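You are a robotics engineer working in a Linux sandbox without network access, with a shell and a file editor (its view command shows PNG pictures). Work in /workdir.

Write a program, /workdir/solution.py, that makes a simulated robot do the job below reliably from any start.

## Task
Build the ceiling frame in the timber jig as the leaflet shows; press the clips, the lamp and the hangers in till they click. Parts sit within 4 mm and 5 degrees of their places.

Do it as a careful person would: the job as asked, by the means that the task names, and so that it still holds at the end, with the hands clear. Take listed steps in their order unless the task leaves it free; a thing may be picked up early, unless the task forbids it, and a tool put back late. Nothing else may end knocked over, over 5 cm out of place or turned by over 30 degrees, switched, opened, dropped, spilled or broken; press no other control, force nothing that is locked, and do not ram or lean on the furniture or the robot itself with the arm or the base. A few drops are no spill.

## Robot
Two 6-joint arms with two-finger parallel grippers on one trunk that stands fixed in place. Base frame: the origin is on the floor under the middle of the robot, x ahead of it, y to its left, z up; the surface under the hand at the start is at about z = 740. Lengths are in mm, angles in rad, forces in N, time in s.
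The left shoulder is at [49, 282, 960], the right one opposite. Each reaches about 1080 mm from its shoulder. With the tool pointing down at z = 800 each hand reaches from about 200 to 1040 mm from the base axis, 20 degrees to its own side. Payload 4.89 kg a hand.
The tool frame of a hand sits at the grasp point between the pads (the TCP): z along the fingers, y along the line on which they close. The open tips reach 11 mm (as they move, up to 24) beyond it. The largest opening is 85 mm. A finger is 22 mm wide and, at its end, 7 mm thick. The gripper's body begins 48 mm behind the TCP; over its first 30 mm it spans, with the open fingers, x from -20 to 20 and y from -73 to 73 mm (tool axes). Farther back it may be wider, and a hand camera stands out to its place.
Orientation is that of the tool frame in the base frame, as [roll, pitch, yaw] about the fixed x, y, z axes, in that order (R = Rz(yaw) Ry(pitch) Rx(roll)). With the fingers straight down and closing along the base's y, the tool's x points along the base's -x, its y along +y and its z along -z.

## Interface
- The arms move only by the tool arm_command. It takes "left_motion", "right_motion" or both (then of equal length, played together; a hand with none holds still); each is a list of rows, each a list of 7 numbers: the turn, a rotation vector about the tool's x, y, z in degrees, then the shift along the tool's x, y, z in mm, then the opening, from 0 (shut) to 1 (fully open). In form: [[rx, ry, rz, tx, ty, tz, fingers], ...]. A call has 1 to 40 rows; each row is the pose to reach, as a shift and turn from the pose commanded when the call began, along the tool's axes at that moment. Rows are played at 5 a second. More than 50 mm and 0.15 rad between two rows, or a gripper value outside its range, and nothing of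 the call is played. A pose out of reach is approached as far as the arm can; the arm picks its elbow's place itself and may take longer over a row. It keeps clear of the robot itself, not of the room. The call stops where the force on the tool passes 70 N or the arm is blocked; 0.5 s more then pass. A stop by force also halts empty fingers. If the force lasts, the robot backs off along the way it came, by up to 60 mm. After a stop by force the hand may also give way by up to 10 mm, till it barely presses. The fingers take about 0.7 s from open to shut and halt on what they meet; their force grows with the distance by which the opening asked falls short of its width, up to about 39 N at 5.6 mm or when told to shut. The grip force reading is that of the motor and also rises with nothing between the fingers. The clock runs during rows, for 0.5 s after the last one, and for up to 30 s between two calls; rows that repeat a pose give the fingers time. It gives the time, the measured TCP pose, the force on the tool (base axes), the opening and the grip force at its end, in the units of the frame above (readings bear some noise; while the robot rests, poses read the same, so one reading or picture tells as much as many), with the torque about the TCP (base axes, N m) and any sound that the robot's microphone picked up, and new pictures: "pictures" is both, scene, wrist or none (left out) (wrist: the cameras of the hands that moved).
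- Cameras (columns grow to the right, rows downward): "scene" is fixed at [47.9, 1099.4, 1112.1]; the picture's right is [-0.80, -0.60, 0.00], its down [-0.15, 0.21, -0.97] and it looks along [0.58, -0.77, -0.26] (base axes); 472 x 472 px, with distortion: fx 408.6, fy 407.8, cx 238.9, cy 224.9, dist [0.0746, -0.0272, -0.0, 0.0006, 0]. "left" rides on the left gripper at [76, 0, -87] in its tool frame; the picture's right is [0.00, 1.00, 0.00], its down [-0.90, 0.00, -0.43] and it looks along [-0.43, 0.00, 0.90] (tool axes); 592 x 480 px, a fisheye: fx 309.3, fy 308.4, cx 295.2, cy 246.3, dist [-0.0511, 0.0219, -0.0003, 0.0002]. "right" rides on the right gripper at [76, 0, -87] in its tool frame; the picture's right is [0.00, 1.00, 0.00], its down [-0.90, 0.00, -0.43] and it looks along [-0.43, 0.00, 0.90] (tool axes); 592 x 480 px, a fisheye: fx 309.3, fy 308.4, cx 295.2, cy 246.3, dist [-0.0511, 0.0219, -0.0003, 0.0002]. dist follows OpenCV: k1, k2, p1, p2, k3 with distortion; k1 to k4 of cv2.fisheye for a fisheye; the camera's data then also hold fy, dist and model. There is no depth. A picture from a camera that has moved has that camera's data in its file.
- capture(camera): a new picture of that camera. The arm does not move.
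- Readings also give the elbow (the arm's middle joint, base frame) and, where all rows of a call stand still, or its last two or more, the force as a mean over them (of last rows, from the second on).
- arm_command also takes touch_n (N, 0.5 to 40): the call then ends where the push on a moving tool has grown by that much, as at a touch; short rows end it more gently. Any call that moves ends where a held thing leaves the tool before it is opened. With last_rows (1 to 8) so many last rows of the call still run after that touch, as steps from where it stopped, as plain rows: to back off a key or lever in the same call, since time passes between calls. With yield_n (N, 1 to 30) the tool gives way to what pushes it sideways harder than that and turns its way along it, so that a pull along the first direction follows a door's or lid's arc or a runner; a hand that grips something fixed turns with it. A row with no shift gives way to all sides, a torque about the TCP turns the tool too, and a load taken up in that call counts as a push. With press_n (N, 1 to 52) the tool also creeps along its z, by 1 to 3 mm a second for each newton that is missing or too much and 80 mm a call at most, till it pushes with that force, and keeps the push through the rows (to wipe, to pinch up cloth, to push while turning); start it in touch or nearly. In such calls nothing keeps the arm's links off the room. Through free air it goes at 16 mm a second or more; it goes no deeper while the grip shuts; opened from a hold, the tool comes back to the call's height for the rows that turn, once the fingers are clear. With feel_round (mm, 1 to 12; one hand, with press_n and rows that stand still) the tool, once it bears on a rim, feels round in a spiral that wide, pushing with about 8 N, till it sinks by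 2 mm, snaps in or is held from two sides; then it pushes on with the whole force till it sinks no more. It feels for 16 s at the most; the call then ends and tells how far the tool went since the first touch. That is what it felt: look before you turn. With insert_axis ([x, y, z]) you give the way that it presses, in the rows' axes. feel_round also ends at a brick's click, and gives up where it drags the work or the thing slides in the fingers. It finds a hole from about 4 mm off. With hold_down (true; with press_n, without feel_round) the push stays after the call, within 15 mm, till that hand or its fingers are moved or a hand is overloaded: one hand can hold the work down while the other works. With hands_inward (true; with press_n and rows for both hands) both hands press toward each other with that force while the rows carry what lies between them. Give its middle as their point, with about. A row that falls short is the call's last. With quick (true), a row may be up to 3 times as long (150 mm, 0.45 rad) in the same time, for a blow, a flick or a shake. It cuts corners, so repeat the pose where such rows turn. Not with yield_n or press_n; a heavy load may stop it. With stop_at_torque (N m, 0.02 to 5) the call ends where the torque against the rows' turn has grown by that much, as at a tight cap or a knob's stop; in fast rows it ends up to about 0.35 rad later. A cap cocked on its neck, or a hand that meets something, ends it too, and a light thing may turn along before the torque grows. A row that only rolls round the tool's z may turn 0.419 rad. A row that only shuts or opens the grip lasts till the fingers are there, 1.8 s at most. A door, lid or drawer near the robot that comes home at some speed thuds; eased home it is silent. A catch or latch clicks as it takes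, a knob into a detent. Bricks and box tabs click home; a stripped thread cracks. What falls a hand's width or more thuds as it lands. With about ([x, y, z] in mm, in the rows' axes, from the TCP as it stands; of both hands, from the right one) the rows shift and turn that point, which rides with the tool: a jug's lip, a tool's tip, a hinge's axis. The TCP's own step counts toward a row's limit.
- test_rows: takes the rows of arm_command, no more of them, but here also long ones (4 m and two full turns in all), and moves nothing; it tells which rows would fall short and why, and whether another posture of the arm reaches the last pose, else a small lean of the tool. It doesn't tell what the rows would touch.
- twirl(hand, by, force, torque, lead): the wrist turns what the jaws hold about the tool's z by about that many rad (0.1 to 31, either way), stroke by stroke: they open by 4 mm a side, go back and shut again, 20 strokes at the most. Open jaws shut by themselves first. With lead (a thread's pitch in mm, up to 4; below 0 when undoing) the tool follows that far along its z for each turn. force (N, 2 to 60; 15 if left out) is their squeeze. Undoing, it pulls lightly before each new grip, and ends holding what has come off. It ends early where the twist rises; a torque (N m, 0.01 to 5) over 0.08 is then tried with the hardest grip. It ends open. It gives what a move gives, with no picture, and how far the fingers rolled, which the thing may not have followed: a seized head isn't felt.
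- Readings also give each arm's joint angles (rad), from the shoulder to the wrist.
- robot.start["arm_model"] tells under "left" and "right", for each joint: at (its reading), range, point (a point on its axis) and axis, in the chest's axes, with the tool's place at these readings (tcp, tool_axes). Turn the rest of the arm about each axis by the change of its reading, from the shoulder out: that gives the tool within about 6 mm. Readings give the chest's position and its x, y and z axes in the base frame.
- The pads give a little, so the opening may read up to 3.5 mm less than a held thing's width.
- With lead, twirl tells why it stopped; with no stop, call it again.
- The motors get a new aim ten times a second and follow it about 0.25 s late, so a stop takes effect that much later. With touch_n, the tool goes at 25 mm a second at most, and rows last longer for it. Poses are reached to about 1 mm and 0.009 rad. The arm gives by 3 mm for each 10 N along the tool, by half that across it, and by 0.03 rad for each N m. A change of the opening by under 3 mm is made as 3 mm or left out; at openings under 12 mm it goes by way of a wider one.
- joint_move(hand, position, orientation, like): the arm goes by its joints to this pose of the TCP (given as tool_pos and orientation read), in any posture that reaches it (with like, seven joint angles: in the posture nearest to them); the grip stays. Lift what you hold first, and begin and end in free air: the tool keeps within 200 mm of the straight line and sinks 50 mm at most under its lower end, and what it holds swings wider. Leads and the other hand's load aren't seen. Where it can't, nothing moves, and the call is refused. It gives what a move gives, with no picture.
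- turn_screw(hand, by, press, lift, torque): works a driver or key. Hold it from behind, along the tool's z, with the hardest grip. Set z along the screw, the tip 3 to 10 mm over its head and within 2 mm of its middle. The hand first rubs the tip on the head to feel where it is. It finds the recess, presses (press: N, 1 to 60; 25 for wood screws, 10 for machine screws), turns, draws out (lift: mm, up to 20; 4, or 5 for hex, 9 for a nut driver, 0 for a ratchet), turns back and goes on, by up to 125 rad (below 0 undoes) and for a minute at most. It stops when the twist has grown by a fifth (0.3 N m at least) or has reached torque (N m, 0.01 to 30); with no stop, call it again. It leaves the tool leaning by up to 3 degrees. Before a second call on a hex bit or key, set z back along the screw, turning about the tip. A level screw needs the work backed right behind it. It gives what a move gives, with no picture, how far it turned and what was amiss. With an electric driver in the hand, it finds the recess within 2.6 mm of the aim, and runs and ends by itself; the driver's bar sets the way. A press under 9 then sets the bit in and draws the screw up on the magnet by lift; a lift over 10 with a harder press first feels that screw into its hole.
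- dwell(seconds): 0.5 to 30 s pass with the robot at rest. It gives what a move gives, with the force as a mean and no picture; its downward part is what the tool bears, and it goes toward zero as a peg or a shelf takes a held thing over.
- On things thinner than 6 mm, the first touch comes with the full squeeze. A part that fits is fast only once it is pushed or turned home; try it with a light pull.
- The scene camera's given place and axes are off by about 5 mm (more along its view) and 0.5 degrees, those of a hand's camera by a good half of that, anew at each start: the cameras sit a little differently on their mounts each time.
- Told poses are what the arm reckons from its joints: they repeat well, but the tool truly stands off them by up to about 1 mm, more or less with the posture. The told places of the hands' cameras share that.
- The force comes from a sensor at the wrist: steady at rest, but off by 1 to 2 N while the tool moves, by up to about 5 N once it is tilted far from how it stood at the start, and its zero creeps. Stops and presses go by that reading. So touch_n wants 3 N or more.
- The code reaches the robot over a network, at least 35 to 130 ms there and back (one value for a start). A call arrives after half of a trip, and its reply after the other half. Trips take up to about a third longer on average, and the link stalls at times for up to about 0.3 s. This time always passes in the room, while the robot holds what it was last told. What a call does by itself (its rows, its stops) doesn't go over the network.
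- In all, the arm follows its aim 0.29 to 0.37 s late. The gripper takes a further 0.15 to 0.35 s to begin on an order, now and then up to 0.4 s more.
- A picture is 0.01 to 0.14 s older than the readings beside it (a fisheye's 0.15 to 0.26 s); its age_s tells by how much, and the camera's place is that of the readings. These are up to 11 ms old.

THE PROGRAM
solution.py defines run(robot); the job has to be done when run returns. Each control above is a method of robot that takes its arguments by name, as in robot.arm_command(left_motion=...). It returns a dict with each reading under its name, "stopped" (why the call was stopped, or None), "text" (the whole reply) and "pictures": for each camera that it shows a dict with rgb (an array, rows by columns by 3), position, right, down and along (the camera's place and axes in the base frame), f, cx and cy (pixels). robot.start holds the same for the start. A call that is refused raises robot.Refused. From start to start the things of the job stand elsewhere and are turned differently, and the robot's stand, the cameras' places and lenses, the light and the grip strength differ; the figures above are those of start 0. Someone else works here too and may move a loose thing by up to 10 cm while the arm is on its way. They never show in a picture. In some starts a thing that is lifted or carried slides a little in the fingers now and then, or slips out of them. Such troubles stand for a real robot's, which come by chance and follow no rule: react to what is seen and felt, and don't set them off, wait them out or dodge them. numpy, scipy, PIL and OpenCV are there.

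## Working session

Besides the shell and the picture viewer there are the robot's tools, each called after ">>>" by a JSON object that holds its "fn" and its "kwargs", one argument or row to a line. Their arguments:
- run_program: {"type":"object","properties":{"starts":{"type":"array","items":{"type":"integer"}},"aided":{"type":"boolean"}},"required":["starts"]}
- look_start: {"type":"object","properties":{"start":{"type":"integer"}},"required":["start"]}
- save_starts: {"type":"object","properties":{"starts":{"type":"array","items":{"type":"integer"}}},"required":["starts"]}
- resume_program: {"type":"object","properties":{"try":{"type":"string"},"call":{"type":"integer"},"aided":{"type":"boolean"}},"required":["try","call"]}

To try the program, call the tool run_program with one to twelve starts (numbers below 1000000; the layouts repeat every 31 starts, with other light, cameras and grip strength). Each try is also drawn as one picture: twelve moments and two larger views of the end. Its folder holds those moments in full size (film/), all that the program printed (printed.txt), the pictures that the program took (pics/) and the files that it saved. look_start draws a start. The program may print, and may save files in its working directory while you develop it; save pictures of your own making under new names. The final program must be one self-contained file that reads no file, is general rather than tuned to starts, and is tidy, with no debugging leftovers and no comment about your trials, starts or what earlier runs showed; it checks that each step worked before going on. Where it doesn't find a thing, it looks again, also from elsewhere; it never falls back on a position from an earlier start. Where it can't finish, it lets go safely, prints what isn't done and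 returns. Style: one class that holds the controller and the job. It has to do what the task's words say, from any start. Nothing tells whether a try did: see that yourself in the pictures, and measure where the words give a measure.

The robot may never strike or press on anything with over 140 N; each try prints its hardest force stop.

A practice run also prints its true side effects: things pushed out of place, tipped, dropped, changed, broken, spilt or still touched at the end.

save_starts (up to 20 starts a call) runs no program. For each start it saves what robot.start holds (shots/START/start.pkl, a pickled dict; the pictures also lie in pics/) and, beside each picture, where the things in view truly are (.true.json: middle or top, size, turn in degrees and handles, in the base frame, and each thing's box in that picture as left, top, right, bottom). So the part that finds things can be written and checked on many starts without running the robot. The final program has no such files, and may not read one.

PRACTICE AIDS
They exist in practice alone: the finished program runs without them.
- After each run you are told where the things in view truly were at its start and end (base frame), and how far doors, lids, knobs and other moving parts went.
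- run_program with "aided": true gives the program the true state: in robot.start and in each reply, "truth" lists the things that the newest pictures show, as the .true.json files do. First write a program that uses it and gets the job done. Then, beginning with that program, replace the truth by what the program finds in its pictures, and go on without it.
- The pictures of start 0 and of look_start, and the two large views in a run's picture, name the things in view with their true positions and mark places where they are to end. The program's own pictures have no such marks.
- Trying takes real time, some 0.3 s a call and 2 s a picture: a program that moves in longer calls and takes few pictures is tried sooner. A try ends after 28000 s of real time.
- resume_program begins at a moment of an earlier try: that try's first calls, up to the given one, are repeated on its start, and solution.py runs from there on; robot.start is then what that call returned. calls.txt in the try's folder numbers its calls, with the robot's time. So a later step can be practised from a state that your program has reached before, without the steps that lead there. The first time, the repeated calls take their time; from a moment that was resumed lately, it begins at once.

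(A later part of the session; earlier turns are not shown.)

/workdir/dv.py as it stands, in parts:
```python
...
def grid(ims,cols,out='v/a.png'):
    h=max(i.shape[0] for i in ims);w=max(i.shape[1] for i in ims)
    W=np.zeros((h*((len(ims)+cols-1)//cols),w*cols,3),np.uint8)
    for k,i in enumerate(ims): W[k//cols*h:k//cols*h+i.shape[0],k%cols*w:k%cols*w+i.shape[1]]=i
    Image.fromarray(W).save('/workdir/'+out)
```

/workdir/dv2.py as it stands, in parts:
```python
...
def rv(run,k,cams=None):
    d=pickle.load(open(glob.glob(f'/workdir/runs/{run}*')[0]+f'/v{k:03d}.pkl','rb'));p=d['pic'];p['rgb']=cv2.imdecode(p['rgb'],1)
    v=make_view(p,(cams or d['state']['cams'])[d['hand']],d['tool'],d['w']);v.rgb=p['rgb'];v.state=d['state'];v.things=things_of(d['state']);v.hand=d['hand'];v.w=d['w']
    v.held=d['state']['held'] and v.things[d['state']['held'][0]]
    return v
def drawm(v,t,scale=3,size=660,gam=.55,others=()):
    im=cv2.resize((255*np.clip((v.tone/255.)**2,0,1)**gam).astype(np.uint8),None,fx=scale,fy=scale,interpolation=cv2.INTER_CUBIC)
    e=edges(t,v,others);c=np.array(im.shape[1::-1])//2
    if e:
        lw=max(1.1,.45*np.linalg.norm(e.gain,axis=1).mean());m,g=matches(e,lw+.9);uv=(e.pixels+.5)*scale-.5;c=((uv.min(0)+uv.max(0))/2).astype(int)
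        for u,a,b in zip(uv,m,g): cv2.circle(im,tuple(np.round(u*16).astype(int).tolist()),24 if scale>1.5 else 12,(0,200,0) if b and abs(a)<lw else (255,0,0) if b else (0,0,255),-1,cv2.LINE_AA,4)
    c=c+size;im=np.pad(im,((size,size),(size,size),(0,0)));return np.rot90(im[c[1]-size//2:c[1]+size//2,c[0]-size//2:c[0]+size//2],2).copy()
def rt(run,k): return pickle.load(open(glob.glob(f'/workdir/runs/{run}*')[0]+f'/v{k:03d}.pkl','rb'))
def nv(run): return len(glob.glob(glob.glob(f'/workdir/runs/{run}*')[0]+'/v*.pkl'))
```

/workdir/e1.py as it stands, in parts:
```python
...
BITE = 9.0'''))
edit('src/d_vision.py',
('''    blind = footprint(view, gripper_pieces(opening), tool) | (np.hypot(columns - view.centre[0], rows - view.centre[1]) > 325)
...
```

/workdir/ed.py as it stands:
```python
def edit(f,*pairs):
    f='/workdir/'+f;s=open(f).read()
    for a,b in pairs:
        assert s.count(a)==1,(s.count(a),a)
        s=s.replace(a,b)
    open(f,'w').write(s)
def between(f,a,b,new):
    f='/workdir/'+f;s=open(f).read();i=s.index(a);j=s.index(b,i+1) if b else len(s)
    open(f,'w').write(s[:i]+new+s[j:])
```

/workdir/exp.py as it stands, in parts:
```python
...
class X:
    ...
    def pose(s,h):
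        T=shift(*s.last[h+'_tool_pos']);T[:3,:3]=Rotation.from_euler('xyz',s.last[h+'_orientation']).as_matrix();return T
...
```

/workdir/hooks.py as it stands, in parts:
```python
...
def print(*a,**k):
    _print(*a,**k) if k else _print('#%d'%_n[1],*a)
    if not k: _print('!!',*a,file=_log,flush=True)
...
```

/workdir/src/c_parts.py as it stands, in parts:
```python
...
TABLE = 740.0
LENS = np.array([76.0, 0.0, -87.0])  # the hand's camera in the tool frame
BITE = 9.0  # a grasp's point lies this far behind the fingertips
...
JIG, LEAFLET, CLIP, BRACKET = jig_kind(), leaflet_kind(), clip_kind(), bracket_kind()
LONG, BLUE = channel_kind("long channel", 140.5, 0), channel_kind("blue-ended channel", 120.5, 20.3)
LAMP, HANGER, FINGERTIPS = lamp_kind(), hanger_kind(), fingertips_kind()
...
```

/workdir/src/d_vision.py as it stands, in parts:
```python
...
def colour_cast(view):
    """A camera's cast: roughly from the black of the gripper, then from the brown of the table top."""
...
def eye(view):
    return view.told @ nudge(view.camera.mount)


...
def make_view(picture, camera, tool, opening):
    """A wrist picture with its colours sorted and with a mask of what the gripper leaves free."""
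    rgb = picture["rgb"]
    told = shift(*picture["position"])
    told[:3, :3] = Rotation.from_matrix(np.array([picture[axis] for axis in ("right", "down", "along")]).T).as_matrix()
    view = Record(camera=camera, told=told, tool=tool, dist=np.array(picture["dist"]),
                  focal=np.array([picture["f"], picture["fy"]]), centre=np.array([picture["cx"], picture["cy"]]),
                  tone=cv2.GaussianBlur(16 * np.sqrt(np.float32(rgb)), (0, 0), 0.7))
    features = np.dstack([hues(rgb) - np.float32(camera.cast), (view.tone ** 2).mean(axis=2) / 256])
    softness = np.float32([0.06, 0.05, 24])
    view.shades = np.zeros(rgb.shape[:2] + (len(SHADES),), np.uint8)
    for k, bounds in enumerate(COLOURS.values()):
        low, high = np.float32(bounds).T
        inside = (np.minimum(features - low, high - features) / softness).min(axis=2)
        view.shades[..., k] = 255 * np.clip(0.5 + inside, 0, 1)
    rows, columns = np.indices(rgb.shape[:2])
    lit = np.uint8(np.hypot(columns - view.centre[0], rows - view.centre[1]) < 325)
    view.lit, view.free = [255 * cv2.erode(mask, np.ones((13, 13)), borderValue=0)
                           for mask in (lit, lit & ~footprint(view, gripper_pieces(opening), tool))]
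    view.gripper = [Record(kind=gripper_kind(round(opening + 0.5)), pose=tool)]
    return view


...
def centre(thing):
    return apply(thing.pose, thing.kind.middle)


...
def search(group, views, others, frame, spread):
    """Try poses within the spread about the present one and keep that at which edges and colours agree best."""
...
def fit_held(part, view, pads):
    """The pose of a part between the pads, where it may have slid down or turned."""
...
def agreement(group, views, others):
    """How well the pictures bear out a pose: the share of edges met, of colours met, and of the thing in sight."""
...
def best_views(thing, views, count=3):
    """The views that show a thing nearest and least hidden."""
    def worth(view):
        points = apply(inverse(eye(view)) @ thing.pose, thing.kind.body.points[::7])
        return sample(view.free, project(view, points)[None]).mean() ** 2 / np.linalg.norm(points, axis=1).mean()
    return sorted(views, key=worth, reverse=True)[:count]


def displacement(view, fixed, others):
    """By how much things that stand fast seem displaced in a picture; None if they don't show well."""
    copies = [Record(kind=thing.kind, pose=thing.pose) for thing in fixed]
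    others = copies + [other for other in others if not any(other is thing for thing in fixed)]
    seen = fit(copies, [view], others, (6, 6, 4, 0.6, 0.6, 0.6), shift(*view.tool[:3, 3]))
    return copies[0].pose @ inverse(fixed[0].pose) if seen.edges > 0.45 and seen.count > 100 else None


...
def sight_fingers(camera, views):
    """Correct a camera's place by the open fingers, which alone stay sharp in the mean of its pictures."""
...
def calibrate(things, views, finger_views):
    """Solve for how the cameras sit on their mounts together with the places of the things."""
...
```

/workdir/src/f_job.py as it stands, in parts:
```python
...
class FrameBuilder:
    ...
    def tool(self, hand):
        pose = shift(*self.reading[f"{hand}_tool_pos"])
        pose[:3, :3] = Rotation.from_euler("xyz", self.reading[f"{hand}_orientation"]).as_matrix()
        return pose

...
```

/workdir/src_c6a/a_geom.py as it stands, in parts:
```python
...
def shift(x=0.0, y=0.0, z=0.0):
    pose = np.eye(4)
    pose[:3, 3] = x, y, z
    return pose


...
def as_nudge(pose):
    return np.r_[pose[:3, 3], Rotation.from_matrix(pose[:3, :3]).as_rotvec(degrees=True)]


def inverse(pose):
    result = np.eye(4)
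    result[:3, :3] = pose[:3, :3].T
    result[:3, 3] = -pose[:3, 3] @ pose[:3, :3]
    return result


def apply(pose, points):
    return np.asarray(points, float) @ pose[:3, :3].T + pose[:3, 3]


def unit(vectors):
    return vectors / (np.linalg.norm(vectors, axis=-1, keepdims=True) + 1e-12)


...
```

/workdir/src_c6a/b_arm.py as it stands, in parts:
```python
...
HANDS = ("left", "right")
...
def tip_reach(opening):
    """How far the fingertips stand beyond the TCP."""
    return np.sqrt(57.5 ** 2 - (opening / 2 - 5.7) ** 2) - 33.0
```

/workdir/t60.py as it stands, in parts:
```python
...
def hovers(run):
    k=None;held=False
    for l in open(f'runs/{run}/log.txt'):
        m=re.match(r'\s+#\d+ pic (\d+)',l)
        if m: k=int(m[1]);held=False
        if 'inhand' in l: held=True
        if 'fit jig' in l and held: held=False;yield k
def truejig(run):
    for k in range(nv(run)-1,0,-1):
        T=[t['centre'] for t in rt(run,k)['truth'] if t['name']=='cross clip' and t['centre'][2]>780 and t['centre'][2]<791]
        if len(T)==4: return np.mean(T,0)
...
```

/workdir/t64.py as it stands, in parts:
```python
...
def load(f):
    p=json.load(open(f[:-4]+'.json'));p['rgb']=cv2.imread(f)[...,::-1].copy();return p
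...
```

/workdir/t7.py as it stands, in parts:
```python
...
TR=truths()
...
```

```bash
cd /workdir && python - <<'EOF'
import glob,re,collections,numpy as np
np.set_printoptions(precision=2,suppress=True,linewidth=200)
D=collections.defaultdict(list)
for f in sorted(glob.glob('/workdir/runs/01[6-9]*/log.txt')):
    for l in open(f):
        if l.startswith('=='): w=l.split();kind=' '.join(w[1:5]);tilt=w[-1];n=0
        m=re.search(r'HELD true \[(.*?)\] mine \[(.*?)\]',l)
        if m:
            d=np.array(m[1].split(),float)-np.array(m[2].split(),float)
            if n<2 and 'direct' in kind and abs(d).max()<6: D[kind,n].append(d)
            n+=1
for k,v in sorted(D.items()): print(k,len(v),np.mean(v,0),np.std(v,0))
EOF
```

```text
('blue-ended channel direct left', 0) 36 [ 0.53 -0.23  0.13] [1.4  0.77 0.6 ]
('blue-ended channel direct left', 1) 36 [ 0.46 -0.06  0.24] [0.68 0.45 0.57]
('blue-ended channel direct right', 0) 8 [ 0.33 -0.15  0.32] [0.56 0.46 0.48]
('blue-ended channel direct right', 1) 8 [ 0.21 -0.14  0.2 ] [0.48 0.62 0.61]
('ceiling hanger direct left', 0) 19 [ 0.99 -0.    0.08] [1.91 1.62 0.93]
('ceiling hanger direct left', 1) 17 [ 0.95 -0.08 -0.44] [1.05 1.13 1.55]
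('ceiling hanger direct right', 0) 25 [ 0.59 -0.23  0.06] [1.15 0.94 0.75]
('ceiling hanger direct right', 1) 25 [ 0.11  0.05 -0.35] [1.04 1.14 0.78]
('cross clip direct left', 0) 32 [ 0.64 -0.42 -0.75] [1.16 1.29 0.68]
('cross clip direct left', 1) 31 [ 0.61 -0.08 -0.62] [0.8  0.54 0.73]
('cross clip direct right', 0) 57 [ 0.19 -0.11 -0.67] [1.01 0.86 0.58]
('cross clip direct right', 1) 57 [ 0.2  -0.19 -0.74] [0.75 0.66 0.64]
('lamp bracket direct left', 0) 1 [-0.1  0.   0.3] [0. 0. 0.]
('lamp bracket direct left', 1) 1 [0.8 0.4 0.3] [0. 0. 0.]
('lamp bracket direct right', 0) 21 [ 0.12 -0.03 -0.57] [1.48 1.07 0.82]
('lamp bracket direct right', 1) 21 [ 0.48 -0.06 -0.54] [1.32 1.19 0.77]
('long channel direct left', 0) 46 [1.53 0.11 0.22] [1.21 0.59 0.79]
('long channel direct left', 1) 45 [1.38 0.04 0.23] [1.13 1.67 0.85]
('long channel direct right', 0) 1 [ 0.5 -1.2  1.2] [0. 0. 0.]
('long channel direct right', 1) 1 [ 0.1 -2.1  1. ] [0. 0. 0.]
('spot lamp direct left', 0) 2 [1.7  0.75 1.35] [0.7  1.15 0.75]
('spot lamp direct left', 1) 2 [0.55 0.7  0.8 ] [0.15 1.2  0.2 ]
('spot lamp direct right', 0) 19 [0.4  0.06 0.62] [1.3  1.22 0.96]
('spot lamp direct right', 1) 19 [-0.75 -0.16  0.67] [0.61 0.87 1.04]
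```

```bash
cd /workdir && python - <<'EOF'
import glob,re,collections,numpy as np
np.set_printoptions(precision=1,suppress=True,linewidth=200)
for f in sorted(glob.glob('/workdir/runs/01[6-9]*/log.txt')):
    on=False
    for l in open(f):
        if l.startswith('=='): on='long' in l and 'direct' in l;out=[f[14:26],l.split()[-1]];n=0
        if not on: continue
        m=re.search(r'inhand \[(.*?)\]',l)
        if m: v=np.array(m[1].split(),float);n+=1
        m=re.search(r'HELD true \[(.*?)\] mine \[(.*?)\]',l)
        if m and n>=2:
            d=np.array(m[1].split(),float)-np.array(m[2].split(),float);out.append('| piv%.1f dx%.1f dy%.1f'%(v[4],d[0],d[1]))
        m=re.search(r'\* touch \[(.*?)\]',l)
        if m: out.append('h%.0f'%float(m[1].split()[2]))
        if '* seated' in l: print(*out)
EOF
```

```text
016_start65/ 15,15 | piv-0.0 dx3.9 dy-0.2 h1
016_start65/ 15,15 | piv0.1 dx0.0 dy1.6 h2
016_start76/ 15,15 | piv-0.1 dx-0.3 dy0.6 h1
016_start76/ 15,15 | piv-0.1 dx2.5 dy2.1 h6 h5 | piv2.4 dx1.4 dy1.3 h5 h0
016_start83/ 15,15 | piv-0.1 dx2.4 dy-2.0 h5 h4 | piv1.3 dx3.0 dy-1.9 h-0
016_start83/ 26,15 | piv-0.2 dx0.1 dy-2.1 h1
016_start90/ 15,15 | piv0.1 dx2.6 dy1.5 h1
016_start91/ 15,15 | piv0.0 dx1.2 dy-1.5 h9 h5 | piv2.0 dx2.2 dy-2.0 h6 h5 | piv2.1 dx1.4 dy-1.4 h10 h8 | piv1.8 dx1.5 dy-2.2 h10 h5 | piv1.8 dx1.5 dy-1.6 h0
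016_start91/ 15,15 | piv0.0 dx2.1 dy-1.9 h-0
016_start92/ 15,15 | piv0.1 dx2.1 dy1.8 h1
016_start92/ 15,15 | piv-0.1 dx1.6 dy-1.7 h0
017_start121 15,15 | piv0.0 dx-0.7 dy-3.2 h0
017_start121 15,15 | piv-0.1 dx0.4 dy-0.6 h2
017_start64/ 15,15 | piv0.1 dx1.7 dy-0.3 h6 h6 | piv2.5 dx2.1 dy-0.5 h4 h4 | piv2.0 dx0.8 dy-0.6 h7 h7 | piv0.3 dx1.0 dy-0.4 h0
017_start64/ 15,15 | piv-0.1 dx2.2 dy-1.3 h0
017_start77/ 15,15 | piv-0.1 dx1.8 dy1.0 h6 h6 | piv2.4 dx1.6 dy0.4 h0
017_start77/ 15,15 | piv0.1 dx2.2 dy-2.2 h5 h4 | piv2.3 dx2.2 dy-3.0 h0
017_start78/ 15,15 | piv-0.2 dx1.6 dy-2.7 h5 h5 | piv2.0 dx1.9 dy-2.3 h-0
017_start78/ 15,15 | piv0.1 dx1.3 dy-1.2 h-1
017_start81/ 15,15 | piv0.1 dx2.9 dy-2.1 h5 h4 | piv2.2 dx2.8 dy-2.0 h0
017_start81/ 15,15 | piv0.0 dx2.1 dy-2.6 h4 h4 | piv2.0 dx2.1 dy-2.4 h-1
017_start89/ 15,15 | piv-0.2 dx0.5 dy1.8 h1
017_start89/ 15,15 | piv-0.1 dx0.2 dy1.8 h5 h4 | piv2.3 dx-0.1 dy1.9 h1
018_start110 15,15 | piv0.0 dx3.0 dy0.1 h6 h6 | piv2.9 dx3.3 dy0.3 h4 h4 | piv2.2 dx2.7 dy0.6 h-0
018_start110 15,15 | piv0.2 dx1.8 dy0.9 h7 h6 | piv2.2 dx1.5 dy0.3 h0
018_start111 15,15 | piv-0.0 dx0.0 dy1.5 h1
018_start111 15,15 | piv0.0 dx1.1 dy1.4 h0
018_start113 15,15 | piv0.2 dx1.0 dy0.6 h5 h5 | piv1.3 dx0.9 dy0.8 h-0
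018_start113 15,15 | piv0.1 dx1.4 dy-1.7 h7 h-0
018_start116 15,15 | piv-0.3 dx-0.5 dy-0.9 h6 h6 | piv-1.6 dx0.2 dy-0.6 h1
018_start116 15,15 | piv-0.1 dx0.0 dy2.2 h4 h0
018_start152 15,15 | piv0.0 dx1.8 dy-1.2 h4 h4 | piv1.8 dx1.3 dy-0.9 h0
018_start152 15,15 | piv-0.3 dx-0.1 dy-1.4 h-0
019_start105 15,15 | piv0.1 dx1.4 dy0.6 h4 h4 | piv2.1 dx0.4 dy0.7 h-1
019_start105 15,15 | piv0.0 dx2.2 dy1.3 h5 h4 | piv2.3 dx0.9 dy1.2 h0
019_start115 15,15 | piv0.1 dx0.0 dy2.5 h-0
019_start115 15,15 | piv0.1 dx-0.1 dy2.8 h0
019_start117 15,15 | piv0.0 dx1.4 dy0.5 h5 h5 | piv2.0 dx0.7 dy0.7 h-0
019_start117 15,15 | piv0.0 dx1.6 dy-2.4 h5 h-0
019_start118 15,15 | piv0.2 dx2.6 dy1.5 h4 h4 | piv2.0 dx2.0 dy1.1 h0
019_start118 15,15 | piv0.1 dx1.6 dy1.7 h5 h5 | piv2.3 dx2.0 dy1.8 h0
019_start119 15,15 | piv-0.1 dx-0.1 dy-1.3 h2
019_start119 15,15 | piv-0.4 dx0.6 dy1.4 h0
019_start94/ 15,15 | piv0.2 dx2.8 dy1.7 h7 h4 | piv2.2 dx2.8 dy2.3 h0
019_start94/ 15,15 | piv-0.1 dx0.8 dy-0.8 h0
```

```bash
cd /workdir && export OMP_NUM_THREADS=1 OPENBLAS_NUM_THREADS=1 && cat t44.py; cat > t65.py <<'EOF'
from dv2 import *
ims=[]
for run,k in (('019_start105',9),('019_start105',10)):
    v=rv(run,k);t=v.held;t.pose=v.tool@rv(run,9).state['held'][1]
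    ims.append(drawm(v,t,2,900,.8))
grid(ims,2)
EOF
python - < t65.py
```

```text
from dv2 import *
ims=[]
for a in sys.argv[3:]:
    run,k=a.split(':');v=rv(run,int(k));sc=float(sys.argv[1]);t=v.held;pads=v.tool@shift(z=tip_reach(v.w)-BITE)
    P=t.pose;t.pose=fit_held(t,v,pads).pose;e=agreement([t],[v],[]);tr=rt(run,int(k)).get('truth')
    q=tr and min([x for x in tr if x['name']==t.kind.name],key=lambda x:np.linalg.norm(x['centre']-centre(t)))
    print(a,'step',as_nudge(inverse(pads)@t.pose@inverse(P)@pads).round(1),'axis',(inverse(v.tool)@t.pose)[:3,2],q and (centre(t)-q['centre']).round(1))
    im=drawm(v,t,sc,int(sys.argv[2]),.5);cv2.putText(im,a[4:]+' %.2f w%.1f'%(e.edges,v.w),(5,25),0,.8,(255,255,0),2);ims.append(im)
grid(ims,3)
```

View /workdir/v/a.png

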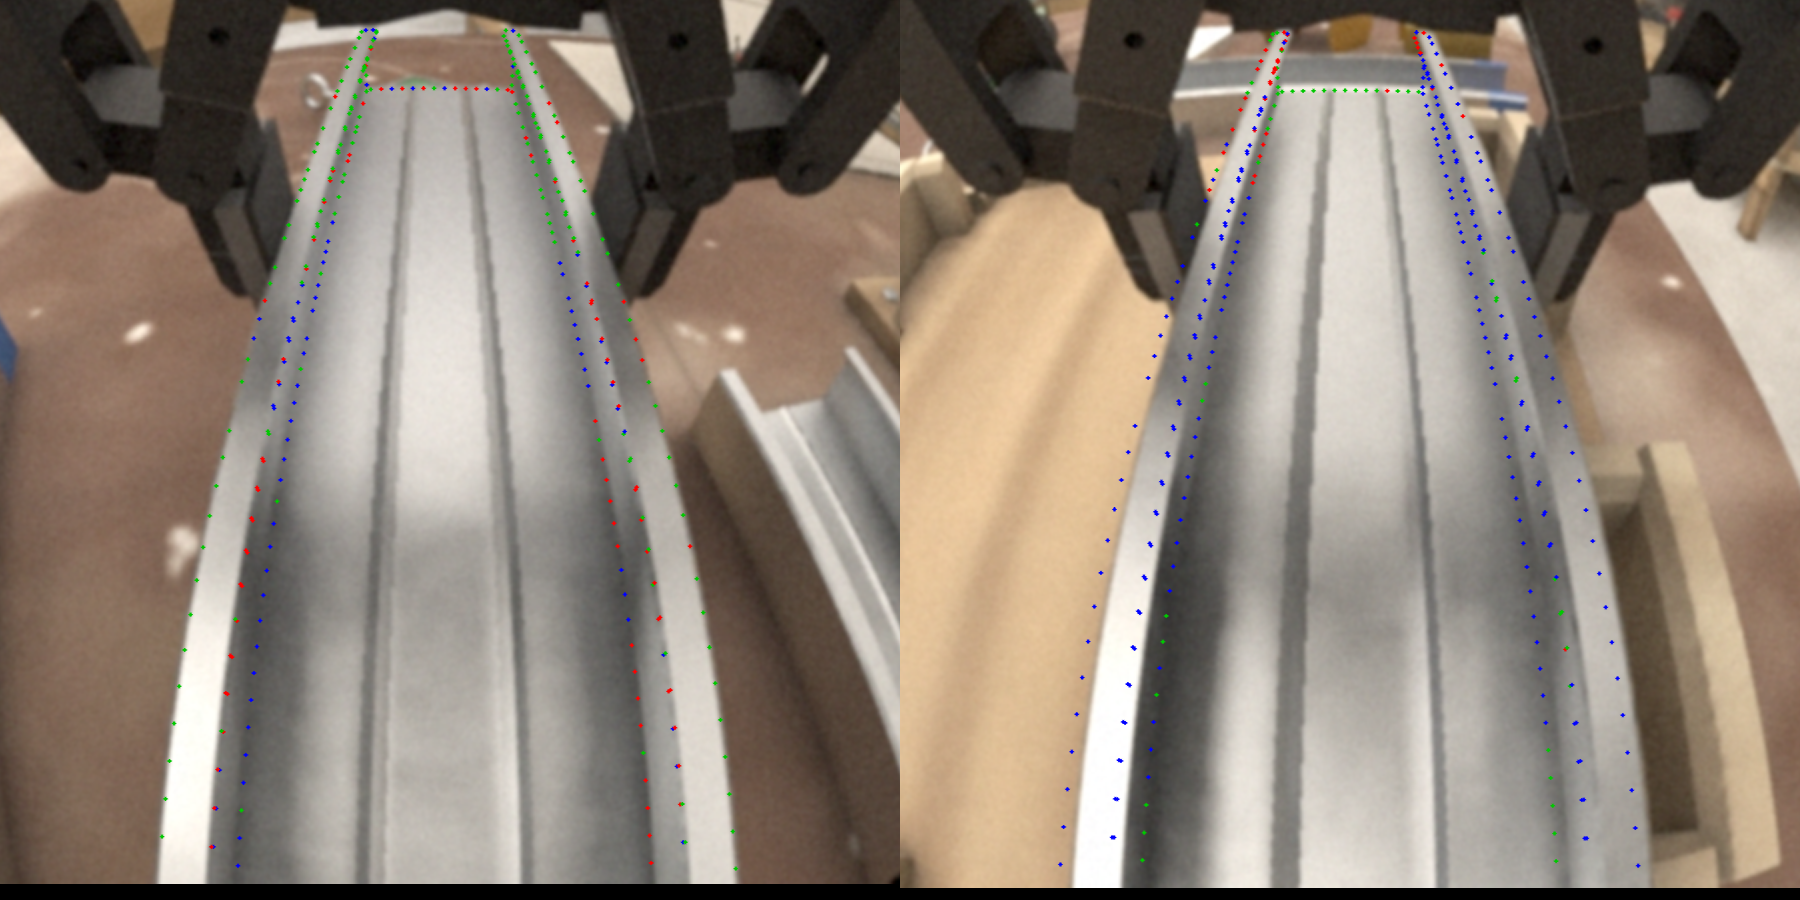

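```bash
cd /workdir && export OMP_NUM_THREADS=1 OPENBLAS_NUM_THREADS=1 && cat > t66.py <<'EOF'
from dv2 import *
run='019_start105';M0={}
for k in range(nv(run)):
    d=rt(run,k);p=d['pic'];told=shift(*p['position']);told[:3,:3]=Rotation.from_matrix(np.array([p[a] for a in ('right','down','along')]).T).as_matrix()
    M=inverse(d['tool'])@told;M0.setdefault(d['hand'],M)
    if k<45: print(k,d['hand'][0],d['call'],as_nudge(M@inverse(M0[d['hand']])).round(2),p.get('age_s'))
print(M0)
EOF
python - < t66.py; grep -n "capture" runs/019_start105/calls.txt | head -3; grep -n "capture" *.py | head
```

```text
0 l 5 [-0.  0.  0.  0.  0.  0.] 0.237
1 l 7 [ 0.07  0.11 -0.24 -0.02  0.04  0.  ] 0.219
2 l 9 [ 1.54 -0.94  0.22 -0.04  0.01  0.05] 0.244
3 l 11 [-1.43 -1.02 -0.08 -0.03 -0.01  0.06] 0.24
4 r 14 [ 0.  0. -0.  0.  0.  0.] 0.226
5 r 16 [-0.02 -0.06 -0.33 -0.03  0.05  0.04] 0.231
6 r 18 [ 0.82  1.29 -0.46 -0.06 -0.   -0.04] 0.236
7 r 20 [ 1.18 -0.41 -0.37  0.02  0.04 -0.06] 0.223
8 l 23 [0.38 0.21 0.14 0.05 0.01 0.08] 0.222
9 l 28 [ 0.21  0.06 -0.19  0.04  0.03  0.03] 0.218
10 l 30 [ 1.5  -1.51 -0.18  0.03  0.05  0.04] 0.223
11 l 37 [ 1.57 -1.55 -0.13 -0.03  0.02  0.04] 0.226
12 l 44 [ 1.62 -1.34 -0.44 -0.03  0.01  0.04] 0.242
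13 l 46 [-0.01 -0.13  0.01 -0.   -0.02  0.04] 0.233
14 l 51 [ 0.16  0.1  -0.09  0.06  0.03  0.06] 0.223
15 l 53 [ 1.63 -1.56 -0.35 -0.01  0.03  0.07] 0.22
16 l 60 [ 1.62 -1.51 -0.65 -0.06  0.1  -0.03] 0.249
17 l 67 [ 1.57 -1.38 -0.29 -0.05  0.03 -0.01] 0.228
18 l 69 [-0.14 -0.44 -0.23  0.06 -0.    0.13] 0.248
19 l 74 [-0.15 -0.1  -0.59  0.04  0.02  0.05] 0.227
20 l 76 [ 0.23  0.18  0.2  -0.1   0.22  0.1 ] 0.232
21 l 83 [-0.01  0.21 -0.04 -0.04  0.01  0.09] 0.218
22 r 86 [ 0.04  0.24 -0.56  0.04 -0.05 -0.05] 0.218
23 r 91 [ 0.29  0.21 -0.3   0.03  0.04 -0.05] 0.211
24 r 93 [ 0.13 -0.04 -0.5  -0.07  0.04 -0.02] 0.219
25 r 100 [ 0.04  0.27 -0.58 -0.03  0.09  0.04] 0.235
26 r 102 [ 1.    1.48 -0.28 -0.05 -0.02  0.02] 0.23
27 r 107 [ 0.7   1.42 -0.69  0.    0.01 -0.01] 0.217
28 r 109 [ 0.26 -0.09 -0.19 -0.02  0.07 -0.04] 0.226
29 r 119 [ 0.32 -0.07 -0.4   0.01  0.04 -0.  ] 0.218
30 r 121 [ 0.01  0.52 -0.12 -0.04  0.03 -0.02] 0.206
31 r 126 [ 0.15  0.34 -0.58 -0.06  0.05  0.03] 0.206
32 r 128 [ 0.21  0.01 -0.4   0.04  0.03 -0.01] 0.23
33 r 138 [ 0.23  0.36 -0.31 -0.04  0.11  0.  ] 0.221
34 r 140 [ 0.68 -0.57 -0.37  0.07  0.02  0.01] 0.226
35 r 145 [ 0.81 -0.12 -0.6   0.    0.09  0.  ] 0.235
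36 r 147 [ 0.29  0.11 -0.41  0.04  0.01  0.02] 0.233
37 r 157 [ 0.25 -0.22 -0.71 -0.03  0.01 -0.02] 0.227
38 r 159 [ 0.03 -0.03 -0.63  0.03  0.03 -0.01] 0.213
39 r 164 [ 0.49  0.01 -0.77  0.02  0.08 -0.03] 0.223
40 r 167 [ 2.08  0.84 -0.19 -0.03 -0.02  0.05] 0.225
41 r 177 [ 1.93  0.8   0.05 -0.02  0.03 -0.05] 0.23
42 r 179 [ 1.31 -0.21 -0.21  0.03  0.05 -0.04] 0.232
43 r 184 [ 1.68 -0.25 -0.59 -0.05  0.05 -0.  ] 0.207
44 r 186 [ 0.48  1.4  -0.56 -0.01  0.03 -0.03] 0.204
{'left': array([[  0.  ,  -0.9 ,  -0.43,  76.33],
       [  1.  ,   0.  ,   0.  ,   1.32],
       [ -0.  ,  -0.43,   0.9 , -86.36],
       [  0.  ,   0.  ,   0.  ,   1.  ]]), 'right': array([[  0.  ,  -0.9 ,  -0.43,  75.2 ],
       [  1.  ,   0.  ,   0.  ,  -0.41],
       [  0.  ,  -0.43,   0.9 , -85.5 ],
       [  0.  ,   0.  ,   0.  ,   1.  ]])}
5:5 7.0 s capture
7:7 9.8 s capture
9:9 13.4 s capture
base.py:26:        r=s.r.capture(camera=h); p=r['pictures'][h]
exp.py:28:        r=s.r.capture(camera=h)
hooks.py:20:    def capture(s,camera):
hooks.py:21:        r=s.r.capture(camera=camera);_n[1]+=1;s.b.truth=r.get('truth');p=dict(r['pictures'][camera]);p['rgb']=cv2.imencode('.png',p['rgb'])[1]
solution.py:1279:        picture = self.robot.capture(camera=hand)["pictures"][hand]
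solution.py:1613:    def capture(s,camera):
solution.py:1614:        r=s.r.capture(camera=camera);_n[1]+=1;s.b.truth=r.get('truth');p=dict(r['pictures'][camera]);p['rgb']=cv2.imencode('.png',p['rgb'])[1]
```

```bash
cd /workdir && export OMP_NUM_THREADS=1 OPENBLAS_NUM_THREADS=1 && cat > t66.py <<'EOF'
from dv2 import *
for s in (0,1,2,3):
    S=pickle.load(open(f'shots/{s}/start.pkl','rb'))
    for h in HANDS:
        T=shift(*S[h+'_tool_pos']);T[:3,:3]=Rotation.from_euler('xyz',S[h+'_orientation']).as_matrix()
        print(s,h,apply(inverse(T),S['pictures'][h]['position']),end=' ')
    print()
for run in sorted(glob.glob('runs/01[89]*')):
    run=run[5:];D=[rt(run,k) for k in range(nv(run))]
    for h in HANDS:
        E=[d for d in D if d['hand']==h];P=np.array([d['pic']['position'] for d in E]);T=np.array([d['tool'] for d in E])
        A=np.vstack([np.c_[t[:3,:3],np.eye(3)] for t in T]);b=(P-T[:,:3,3]).ravel();x=np.linalg.lstsq(A,b,rcond=None)[0]
        r=(b-A@x).reshape(-1,3);r0=P-T[:,:3,3]-T[:,:3,:3]@LENS
        print(run,h[0],len(E),'mount',x[:3],'base',x[3:],'res',r.std(0),'| nominal',r0.mean(0),r0.std(0))
EOF
python - < t66.py
```

```text
0 left [ 75.5   1.2 -86.5] 0 right [ 75.63  -0.61 -85.95] 
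1 left [ 75.4   -1.21 -86.5 ] 1 right [ 77.   -0.5 -85.9] 
2 left [ 74.9   -0.27 -86.6 ] 2 right [ 76.8   -1.15 -85.8 ] 
3 left [ 74.4    0.39 -86.2 ] 3 right [ 76.5   -1.59 -85.8 ] 
018_start105 l 8 mount [ 76.44  -0.06 -72.06] base [ 0.14  1.5  14.16] res [0.11 0.14 0.09] | nominal [-0.17  1.44 -0.78] [0.18 0.3  0.09]
018_start105 r 8 mount [ 76.39   0.   -57.91] base [ 1.08 -0.36 28.07] res [0.16 0.15 0.08] | nominal [ 0.8  -0.31 -1.02] [0.24 0.25 0.08]
018_start110 l 39 mount [ 76.35   0.04 -86.43] base [ 1.36 -0.76 -0.06] res [0.17 0.15 0.15] | nominal [ 1.18 -0.76 -0.66] [0.23 0.24 0.16]
018_start110 r 32 mount [ 76.38  -0.07 -86.77] base [-0.71 -0.73 -0.85] res [0.18 0.18 0.13] | nominal [-0.93 -0.79 -1.07] [0.29 0.27 0.17]
018_start111 l 25 mount [ 76.31  -0.03 -86.63] base [-0.7   1.14 -0.21] res [0.18 0.19 0.15] | nominal [-0.8   1.16 -0.54] [0.27 0.23 0.29]
018_start111 r 35 mount [ 76.34  -0.05 -86.64] base [ 0.87  0.27 -0.58] res [0.16 0.19 0.19] | nominal [ 0.69  0.32 -0.95] [0.24 0.29 0.21]
018_start113 l 28 mount [ 76.31  -0.08 -86.67] base [ 1.26 -0.56 -0.27] res [0.12 0.16 0.18] | nominal [ 1.11 -0.58 -0.64] [0.24 0.2  0.17]
018_start113 r 35 mount [ 76.35   0.   -86.66] base [-0.69 -0.71 -0.59] res [0.14 0.17 0.24] | nominal [-0.84 -0.69 -0.86] [0.29 0.22 0.34]
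018_start116 l 39 mount [ 76.31  -0.03 -86.75] base [-1.36  0.75 -0.4 ] res [0.17 0.19 0.16] | nominal [-1.46  0.67 -0.65] [0.23 0.25 0.22]
018_start116 r 31 mount [ 76.29  -0.07 -86.79] base [ 0.74  0.78 -0.86] res [0.15 0.17 0.16] | nominal [ 0.61  0.71 -1.07] [0.24 0.23 0.19]
018_start152 l 36 mount [ 76.29  -0.01 -86.73] base [-0.48 -1.46 -0.3 ] res [0.18 0.18 0.25] | nominal [-0.64 -1.46 -0.58] [0.21 0.27 0.25]
018_start152 r 34 mount [ 77.14  -0.03 -86.32] base [-0.93  0.59 -0.8 ] res [0.14 0.17 0.19] | nominal [-1.22  0.5  -1.54] [0.73 0.58 0.6 ]
019_start105 l 25 mount [ 76.31  -0.11 -86.47] base [-0.01  1.57 -0.09] res [0.17 0.16 0.25] | nominal [-0.16  1.52 -0.66] [0.19 0.22 0.26]
019_start105 r 43 mount [ 76.31   0.02 -86.74] base [ 0.97 -0.33 -0.79] res [0.17 0.18 0.21] | nominal [ 0.82 -0.34 -1.02] [0.27 0.24 0.24]
019_start115 l 19 mount [ 76.27   0.02 -86.86] base [-1.59  1.01 -0.51] res [0.1  0.15 0.16] | nominal [-1.76  1.08 -0.69] [0.16 0.18 0.16]
019_start115 r 44 mount [ 76.34  -0.03 -86.63] base [ 0.96  0.88 -0.88] res [0.15 0.17 0.18] | nominal [ 0.84  0.9  -1.23] [0.29 0.26 0.21]
019_start117 l 36 mount [ 76.35  -0.01 -86.67] base [ 1.45 -0.72 -0.29] res [0.14 0.14 0.19] | nominal [ 1.27 -0.7  -0.64] [0.22 0.22 0.22]
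019_start117 r 28 mount [ 76.3    0.05 -86.57] base [-0.92 -0.92 -0.69] res [0.17 0.17 0.18] | nominal [-0.94 -0.82 -1.1 ] [0.29 0.23 0.24]
019_start118 l 34 mount [ 76.32   0.   -86.85] base [ 0.01  1.78 -0.53] res [0.18 0.16 0.23] | nominal [-0.1   1.83 -0.71] [0.24 0.23 0.27]
019_start118 r 31 mount [ 76.38   0.   -86.79] base [ 1.31 -0.34 -0.99] res [0.18 0.2  0.17] | nominal [ 1.22 -0.24 -1.12] [0.32 0.29 0.26]
019_start119 l 36 mount [ 76.41   0.06 -86.48] base [-1.24 -0.27 -0.07] res [0.18 0.17 0.19] | nominal [-1.53 -0.21 -0.62] [0.22 0.24 0.2 ]
019_start119 r 28 mount [ 76.29   0.1  -86.71] base [ 0.04  0.79 -0.64] res [0.14 0.17 0.12] | nominal [-0.07  0.87 -0.89] [0.25 0.24 0.19]
019_start94 l 33 mount [ 76.3    0.   -86.65] base [-1.98  0.49 -0.41] res [0.16 0.19 0.16] | nominal [-2.14  0.53 -0.77] [0.22 0.25 0.16]
019_start94 r 32 mount [ 76.36  -0.03 -86.72] base [ 0.74  1.28 -1.02] res [0.15 0.21 0.15] | nominal [ 0.55  1.24 -1.29] [0.18 0.34 0.22]
```

```bash
cd /workdir && cp -r src src_c7a && cat t60.py; echo ------; cat t61.py; grep -h survey runs/019*/log.txt | sed 's/.*)\] //'
```

```text
from dv2 import *
import collections
def hovers(run):
    k=None;held=False
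    for l in open(f'runs/{run}/log.txt'):
        m=re.match(r'\s+#\d+ pic (\d+)',l)
        if m: k=int(m[1]);held=False
        if 'inhand' in l: held=True
        if 'fit jig' in l and held: held=False;yield k
def truejig(run):
    for k in range(nv(run)-1,0,-1):
        T=[t['centre'] for t in rt(run,k)['truth'] if t['name']=='cross clip' and t['centre'][2]>780 and t['centre'][2]<791]
        if len(T)==4: return np.mean(T,0)
def disp(view,fixed,others,spreads,starts=[np.zeros(6)]):
    best=None
    for s in starts:
        copies=[Record(kind=t.kind,pose=t.pose) for t in fixed];O=copies+others;F=shift(*view.tool[:3,3]);move(copies,F,s)
        for sp in spreads: seen=fit(copies,[view],O,sp,F)
        seen.error=copies[0].pose@inverse(fixed[0].pose)
        if best is None or seen.edges>best.edges: best=seen
    return best
VAR={'old':lambda v,F,O:disp(v,F,O,[(3,3,2,.3,.3,.5)]),
 'twice':lambda v,F,O:disp(v,F,O,[(3,3,2,.3,.3,.5)]*2),
 'wide':lambda v,F,O:disp(v,F,O,[(6,6,4,.6,.6,.6)]),
 'wide2':lambda v,F,O:disp(v,F,O,[(6,6,4,.6,.6,.6),(4,4,4,1,1,1)]),
 'multi':lambda v,F,O:disp(v,F,O,[(4,4,3,.5,.5,.5)],[np.r_[x,y,0,0,0,0] for x,y in((0,0),(2.5,0),(-2.5,0),(0,2.5),(0,-2.5))])}
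if __name__=='__main__':
  R=[]
  for run in sys.argv[2:]:
    J=truejig(run)
    for k in hovers(run):
        v=rv(run,k);t=v.held;t.pose=fit_held(t,v,v.tool@shift(z=tip_reach(v.w)-BITE)).pose
        q=min([x['centre'] for x in rt(run,k)['truth'] if x['name']==t.kind.name],key=lambda x:np.linalg.norm(x-centre(t)))
        F=[x for x in v.things if x.kind is JIG or x.place is not None];o={}
        for n,f in VAR.items():
            s=f(v,F,[t]);jig=(s.error@F[0].pose)[:3,3];e=(centre(t)-jig)-(q-np.r_[J[:2],TABLE]);x=unit(v.tool[:2,0]);o[n]=(e[:2]@x,e[0]*-x[1]+e[1]*x[0],e[2],s.edges)
        R.append((run,k,t.kind.name,o))
  pickle.dump(R,open(sys.argv[1],'wb'))
------
import pickle,numpy as np
np.set_printoptions(precision=2,suppress=True,linewidth=200)
R=pickle.load(open('v/r1.pkl','rb'))+pickle.load(open('v/r2.pkl','rb'))
for kind in dict.fromkeys(r[2] for r in R):
    print(kind,sum(r[2]==kind for r in R))
    for n in R[0][3]:
        E=np.array([r[3][n] for r in R if r[2]==kind]);print('   %-6s'%n,'mean',E.mean(0),'sd',E.std(0)[:3],'max',abs(E).max(0)[:3],'mine',E[:,3].min().round(2))
[ 0.15  1.13  1.15 -0.17  0.21  0.01] [ 1.73 -1.51 -4.68 -0.04  0.22 -0.28]
[-1.58 -0.38  6.78  0.02  0.12  0.14] [-1.7  -3.16 -2.85 -0.29  0.44  0.1 ]
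[ 2.11  1.   -6.36 -0.46 -0.05  0.14] [ 2.61  0.46 -0.9  -0.15  0.04  0.05]
[ 1.18  2.5  -6.1  -0.04  0.11 -0.27] [ 4.   -2.33  1.22 -0.39  0.09  0.2 ]
[ 0.56  2.55 -4.02  0.32 -0.19 -0.22] [ 2.   -0.45  2.48 -0.24  0.42 -0.28]
[ 1.66  3.03  5.29  0.37  0.09 -0.12] [ 0.73 -0.69  5.27 -0.28  0.24  0.06]
```

```bash
cd /workdir && export OMP_NUM_THREADS=1 OPENBLAS_NUM_THREADS=1 && python - <<'EOF'
from ed import *
edit('src/d_vision.py',('''    told = shift(*picture["position"])
''','''    told = shift(*apply(tool, LENS))
'''))
EOF
cat > t67.py <<'EOF'
from dv2 import *
from t60 import hovers,truejig
import os
mode=sys.argv[1];R=[]
def rv2(run,k,c):
    v=rv(run,k,c)
    if mode=='old': v.told[:3,3]=rt(run,k)['pic']['position']
    return v
for run in sys.argv[3:]:
    c={h:Record(mount=np.zeros(6),cast=colour_cast(rv(run,k))) for h,k in zip(HANDS,(0,4))};V=[rv2(run,k,c) for k in range(8)]
    things=[t for t in rv(run,8).things];FV=[sight_fingers(m,V) for m in c.values()]
    G=[t for t in things if t.kind not in(LEAFLET,LAMP)]
    for _ in range(2): calibrate(G,V,FV)
    s=int(run.split('start')[1])%31
    for t in G:
        if t.kind in(CLIP,LONG,BLUE,BRACKET):
            c_=min([c_ for n,c_,y,_ in TR[s] if n==t.kind.name],key=lambda a:np.linalg.norm(a[:2]-centre(t)[:2]));R.append((run,0,'survey',np.r_[(centre(t)-c_)[:2],0,agreement([t],best_views(t,V,4),things).edges]))
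    J=truejig(run)
    if J is None: continue
    R.append((run,0,'jig',np.r_[G[0].pose[:2,3]-J[:2],0,1]))
    for k in hovers(run):
        v=rv2(run,k,c);t=v.held;s=fit_held(t,v,v.tool@shift(z=tip_reach(v.w)-BITE));t.pose=s.pose
        q=min([x['centre'] for x in rt(run,k)['truth'] if x['name']==t.kind.name],key=lambda x:np.linalg.norm(x-centre(t)))
        R.append((run,k,'held '+t.kind.name,np.r_[(centre(t)-q)@v.tool[:3,:3],s.edges]))
        F=[x for x in v.things if x.kind is JIG or x.place is not None];er=displacement(v,F,[t])
        if er is None: print(run,k,'no jig');continue
        jig=(er@F[0].pose)[:3,3];x=unit(v.tool[:2,0])
        for n,e in(('jigat ',jig-np.r_[J[:2],TABLE]),('rel ',(centre(t)-jig)-(q-np.r_[J[:2],TABLE]))): R.append((run,k,n+t.kind.name,np.array((e[:2]@x,e[0]*-x[1]+e[1]*x[0],e[2],1))))
pickle.dump(R,open(sys.argv[2],'wb'))
EOF
cat > t68.py <<'EOF'
import pickle,sys,numpy as np
np.set_printoptions(precision=2,suppress=True,linewidth=200)
Rs=[pickle.load(open(f,'rb')) for f in sys.argv[1:]]
for kind in sorted({r[2] for r in Rs[0]}):
    print('%-18s'%kind[:18],end='')
    for R in Rs:
        E=np.array([r[3] for r in R if r[2]==kind]);print(' |',len(E),'m',E.mean(0).round(1)[:3],'sd',E.std(0).round(1)[:3],'mx',abs(E).max(0).round(1)[:2],'e%.2f'%E[:,3].mean(),end='')
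    print()
EOF
RUNS="018_start110 018_start111 018_start113 018_start116 018_start152 019_start105 019_start115 019_start117 019_start118 019_start119 019_start94"
time (python t67.py old v/r_old.pkl $RUNS & python t67.py new v/r_new.pkl $RUNS; wait); python t68.py v/r_old.pkl v/r_new.pkl
```

```text
held blue-ended ch | 22 m [-0.3  0.1 -0.1] sd [0.5 0.5 0.4] mx [1.1 1.4] e0.81 | 22 m [-0.3 -0.  -0.1] sd [0.4 0.5 0.4] mx [1.2 1.4] e0.81
held ceiling hange | 22 m [-0.2 -0.   0.4] sd [1.3 1.2 1.4] mx [3.9 3.5] e0.86 | 22 m [-0.2  0.1  0.3] sd [0.6 0.8 0.8] mx [1.2 1.9] e0.87
held cross clip    | 44 m [-0.1  0.2  0.8] sd [0.8 0.6 0.5] mx [2.6 1.5] e0.88 | 44 m [-0.1  0.1  0.9] sd [0.5 0.6 0.6] mx [1.2 1.2] e0.88
held lamp bracket  | 11 m [-0.2  0.1  0.5] sd [1.  1.2 0.5] mx [2.1 2.4] e0.77 | 11 m [0.2 0.1 0.7] sd [0.6 0.5 0.4] mx [1.1 1.1] e0.78
held long channel  | 34 m [-1.3 -0.6 -0.1] sd [1.  1.3 0.7] mx [3.3 2.8] e0.81 | 34 m [-1.4  0.1 -0.2] sd [1.  0.4 0.6] mx [3.3 1. ] e0.81
held spot lamp     | 11 m [ 0.8  0.1 -0.5] sd [0.8 0.8 0.8] mx [2.2 1.8] e0.78 | 11 m [ 0.4 -0.1 -0.5] sd [0.9 0.7 0.7] mx [1.7 2. ] e0.78
jig                | 11 m [-0.1  0.1  0. ] sd [0.9 0.8 0. ] mx [1.2 1.5] e1.00 | 11 m [-0.2 -0.1  0. ] sd [0.6 0.5 0. ] mx [1.3 0.8] e1.00
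jigat blue-ended c | 22 m [-0.2 -0.1  0.1] sd [0.6 0.5 0.3] mx [1.3 1. ] e1.00 | 22 m [-0.1  0.   0.1] sd [0.4 0.5 0.4] mx [0.8 1. ] e1.00
jigat ceiling hang | 22 m [-0.1  0.2 -0.2] sd [1.1 1.  0.7] mx [2.8 2.4] e1.00 | 22 m [-0.4  0.  -0.1] sd [0.5 0.6 0.5] mx [1.3 1.5] e1.00
jigat cross clip   | 44 m [ 0.1 -0.1  0.1] sd [0.7 0.6 0.5] mx [1.9 2. ] e1.00 | 44 m [ 0.1  0.  -0. ] sd [0.5 0.5 0.4] mx [1.2 1.3] e1.00
jigat lamp bracket | 11 m [-0.7 -0.4 -0.2] sd [0.8 1.4 0.4] mx [2.6 2.5] e1.00 | 11 m [-0.3 -0.4 -0.2] sd [0.5 0.5 0.4] mx [1.1 1.1] e1.00
jigat long channel | 34 m [0.4 0.5 0.4] sd [1.2 1.5 0.4] mx [2.3 2.7] e1.00 | 34 m [-0.2 -0.2  0.5] sd [0.5 0.6 0.4] mx [1.4 1.3] e1.00
jigat spot lamp    | 11 m [ 0.5 -0.2 -0.2] sd [0.5 0.9 0.8] mx [1.5 1.6] e1.00 | 11 m [-0.  -0.  -0.1] sd [0.3 0.8 0.6] mx [0.5 1.7] e1.00
rel blue-ended cha | 22 m [-0.1 -0.  -0. ] sd [0.5 0.4 0.5] mx [1.  0.8] e1.00 | 22 m [-0.2 -0.   0. ] sd [0.5 0.5 0.5] mx [1.1 0.8] e1.00
rel ceiling hanger | 22 m [ 0.  -0.2 -0.5] sd [1.2 0.6 1.3] mx [4.2 1.3] e1.00 | 22 m [ 0.1 -0.1 -0.1] sd [0.7 0.5 0.7] mx [1.7 1. ] e1.00
rel cross clip     | 44 m [-0.2 -0.1 -0.9] sd [0.6 0.5 0.4] mx [1.4 1.3] e1.00 | 44 m [-0.2 -0.1 -0.8] sd [0.5 0.5 0.4] mx [1.3 1.1] e1.00
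rel lamp bracket   | 11 m [ 0.5  0.3 -0.5] sd [0.4 0.4 0.5] mx [1.1 1.2] e1.00 | 11 m [ 0.4  0.3 -0.5] sd [0.3 0.4 0.5] mx [1.1 1.1] e1.00
rel long channel   | 34 m [-1.7  0.1  0. ] sd [2.1 0.5 0.5] mx [5.2 1.5] e1.00 | 34 m [-1.   0.   0.1] sd [1.2 0.5 0.4] mx [3.7 1.1] e1.00
rel spot lamp      | 11 m [ 0.4  0.2 -0. ] sd [0.6 0.5 0.4] mx [1.3 1.2] e1.00 | 11 m [0.7 0.2 0.1] sd [0.9 0.5 0.5] mx [2.2 1.1] e1.00
survey             | 99 m [0.  0.2 0. ] sd [1.2 0.9 0. ] mx [3.3 2.3] e0.90 | 99 m [-0.1  0.1  0. ] sd [0.7 0.6 0. ] mx [2. 2.] e0.91
real	3m9.623s
user	6m10.768s
sys	0m2.089s
```

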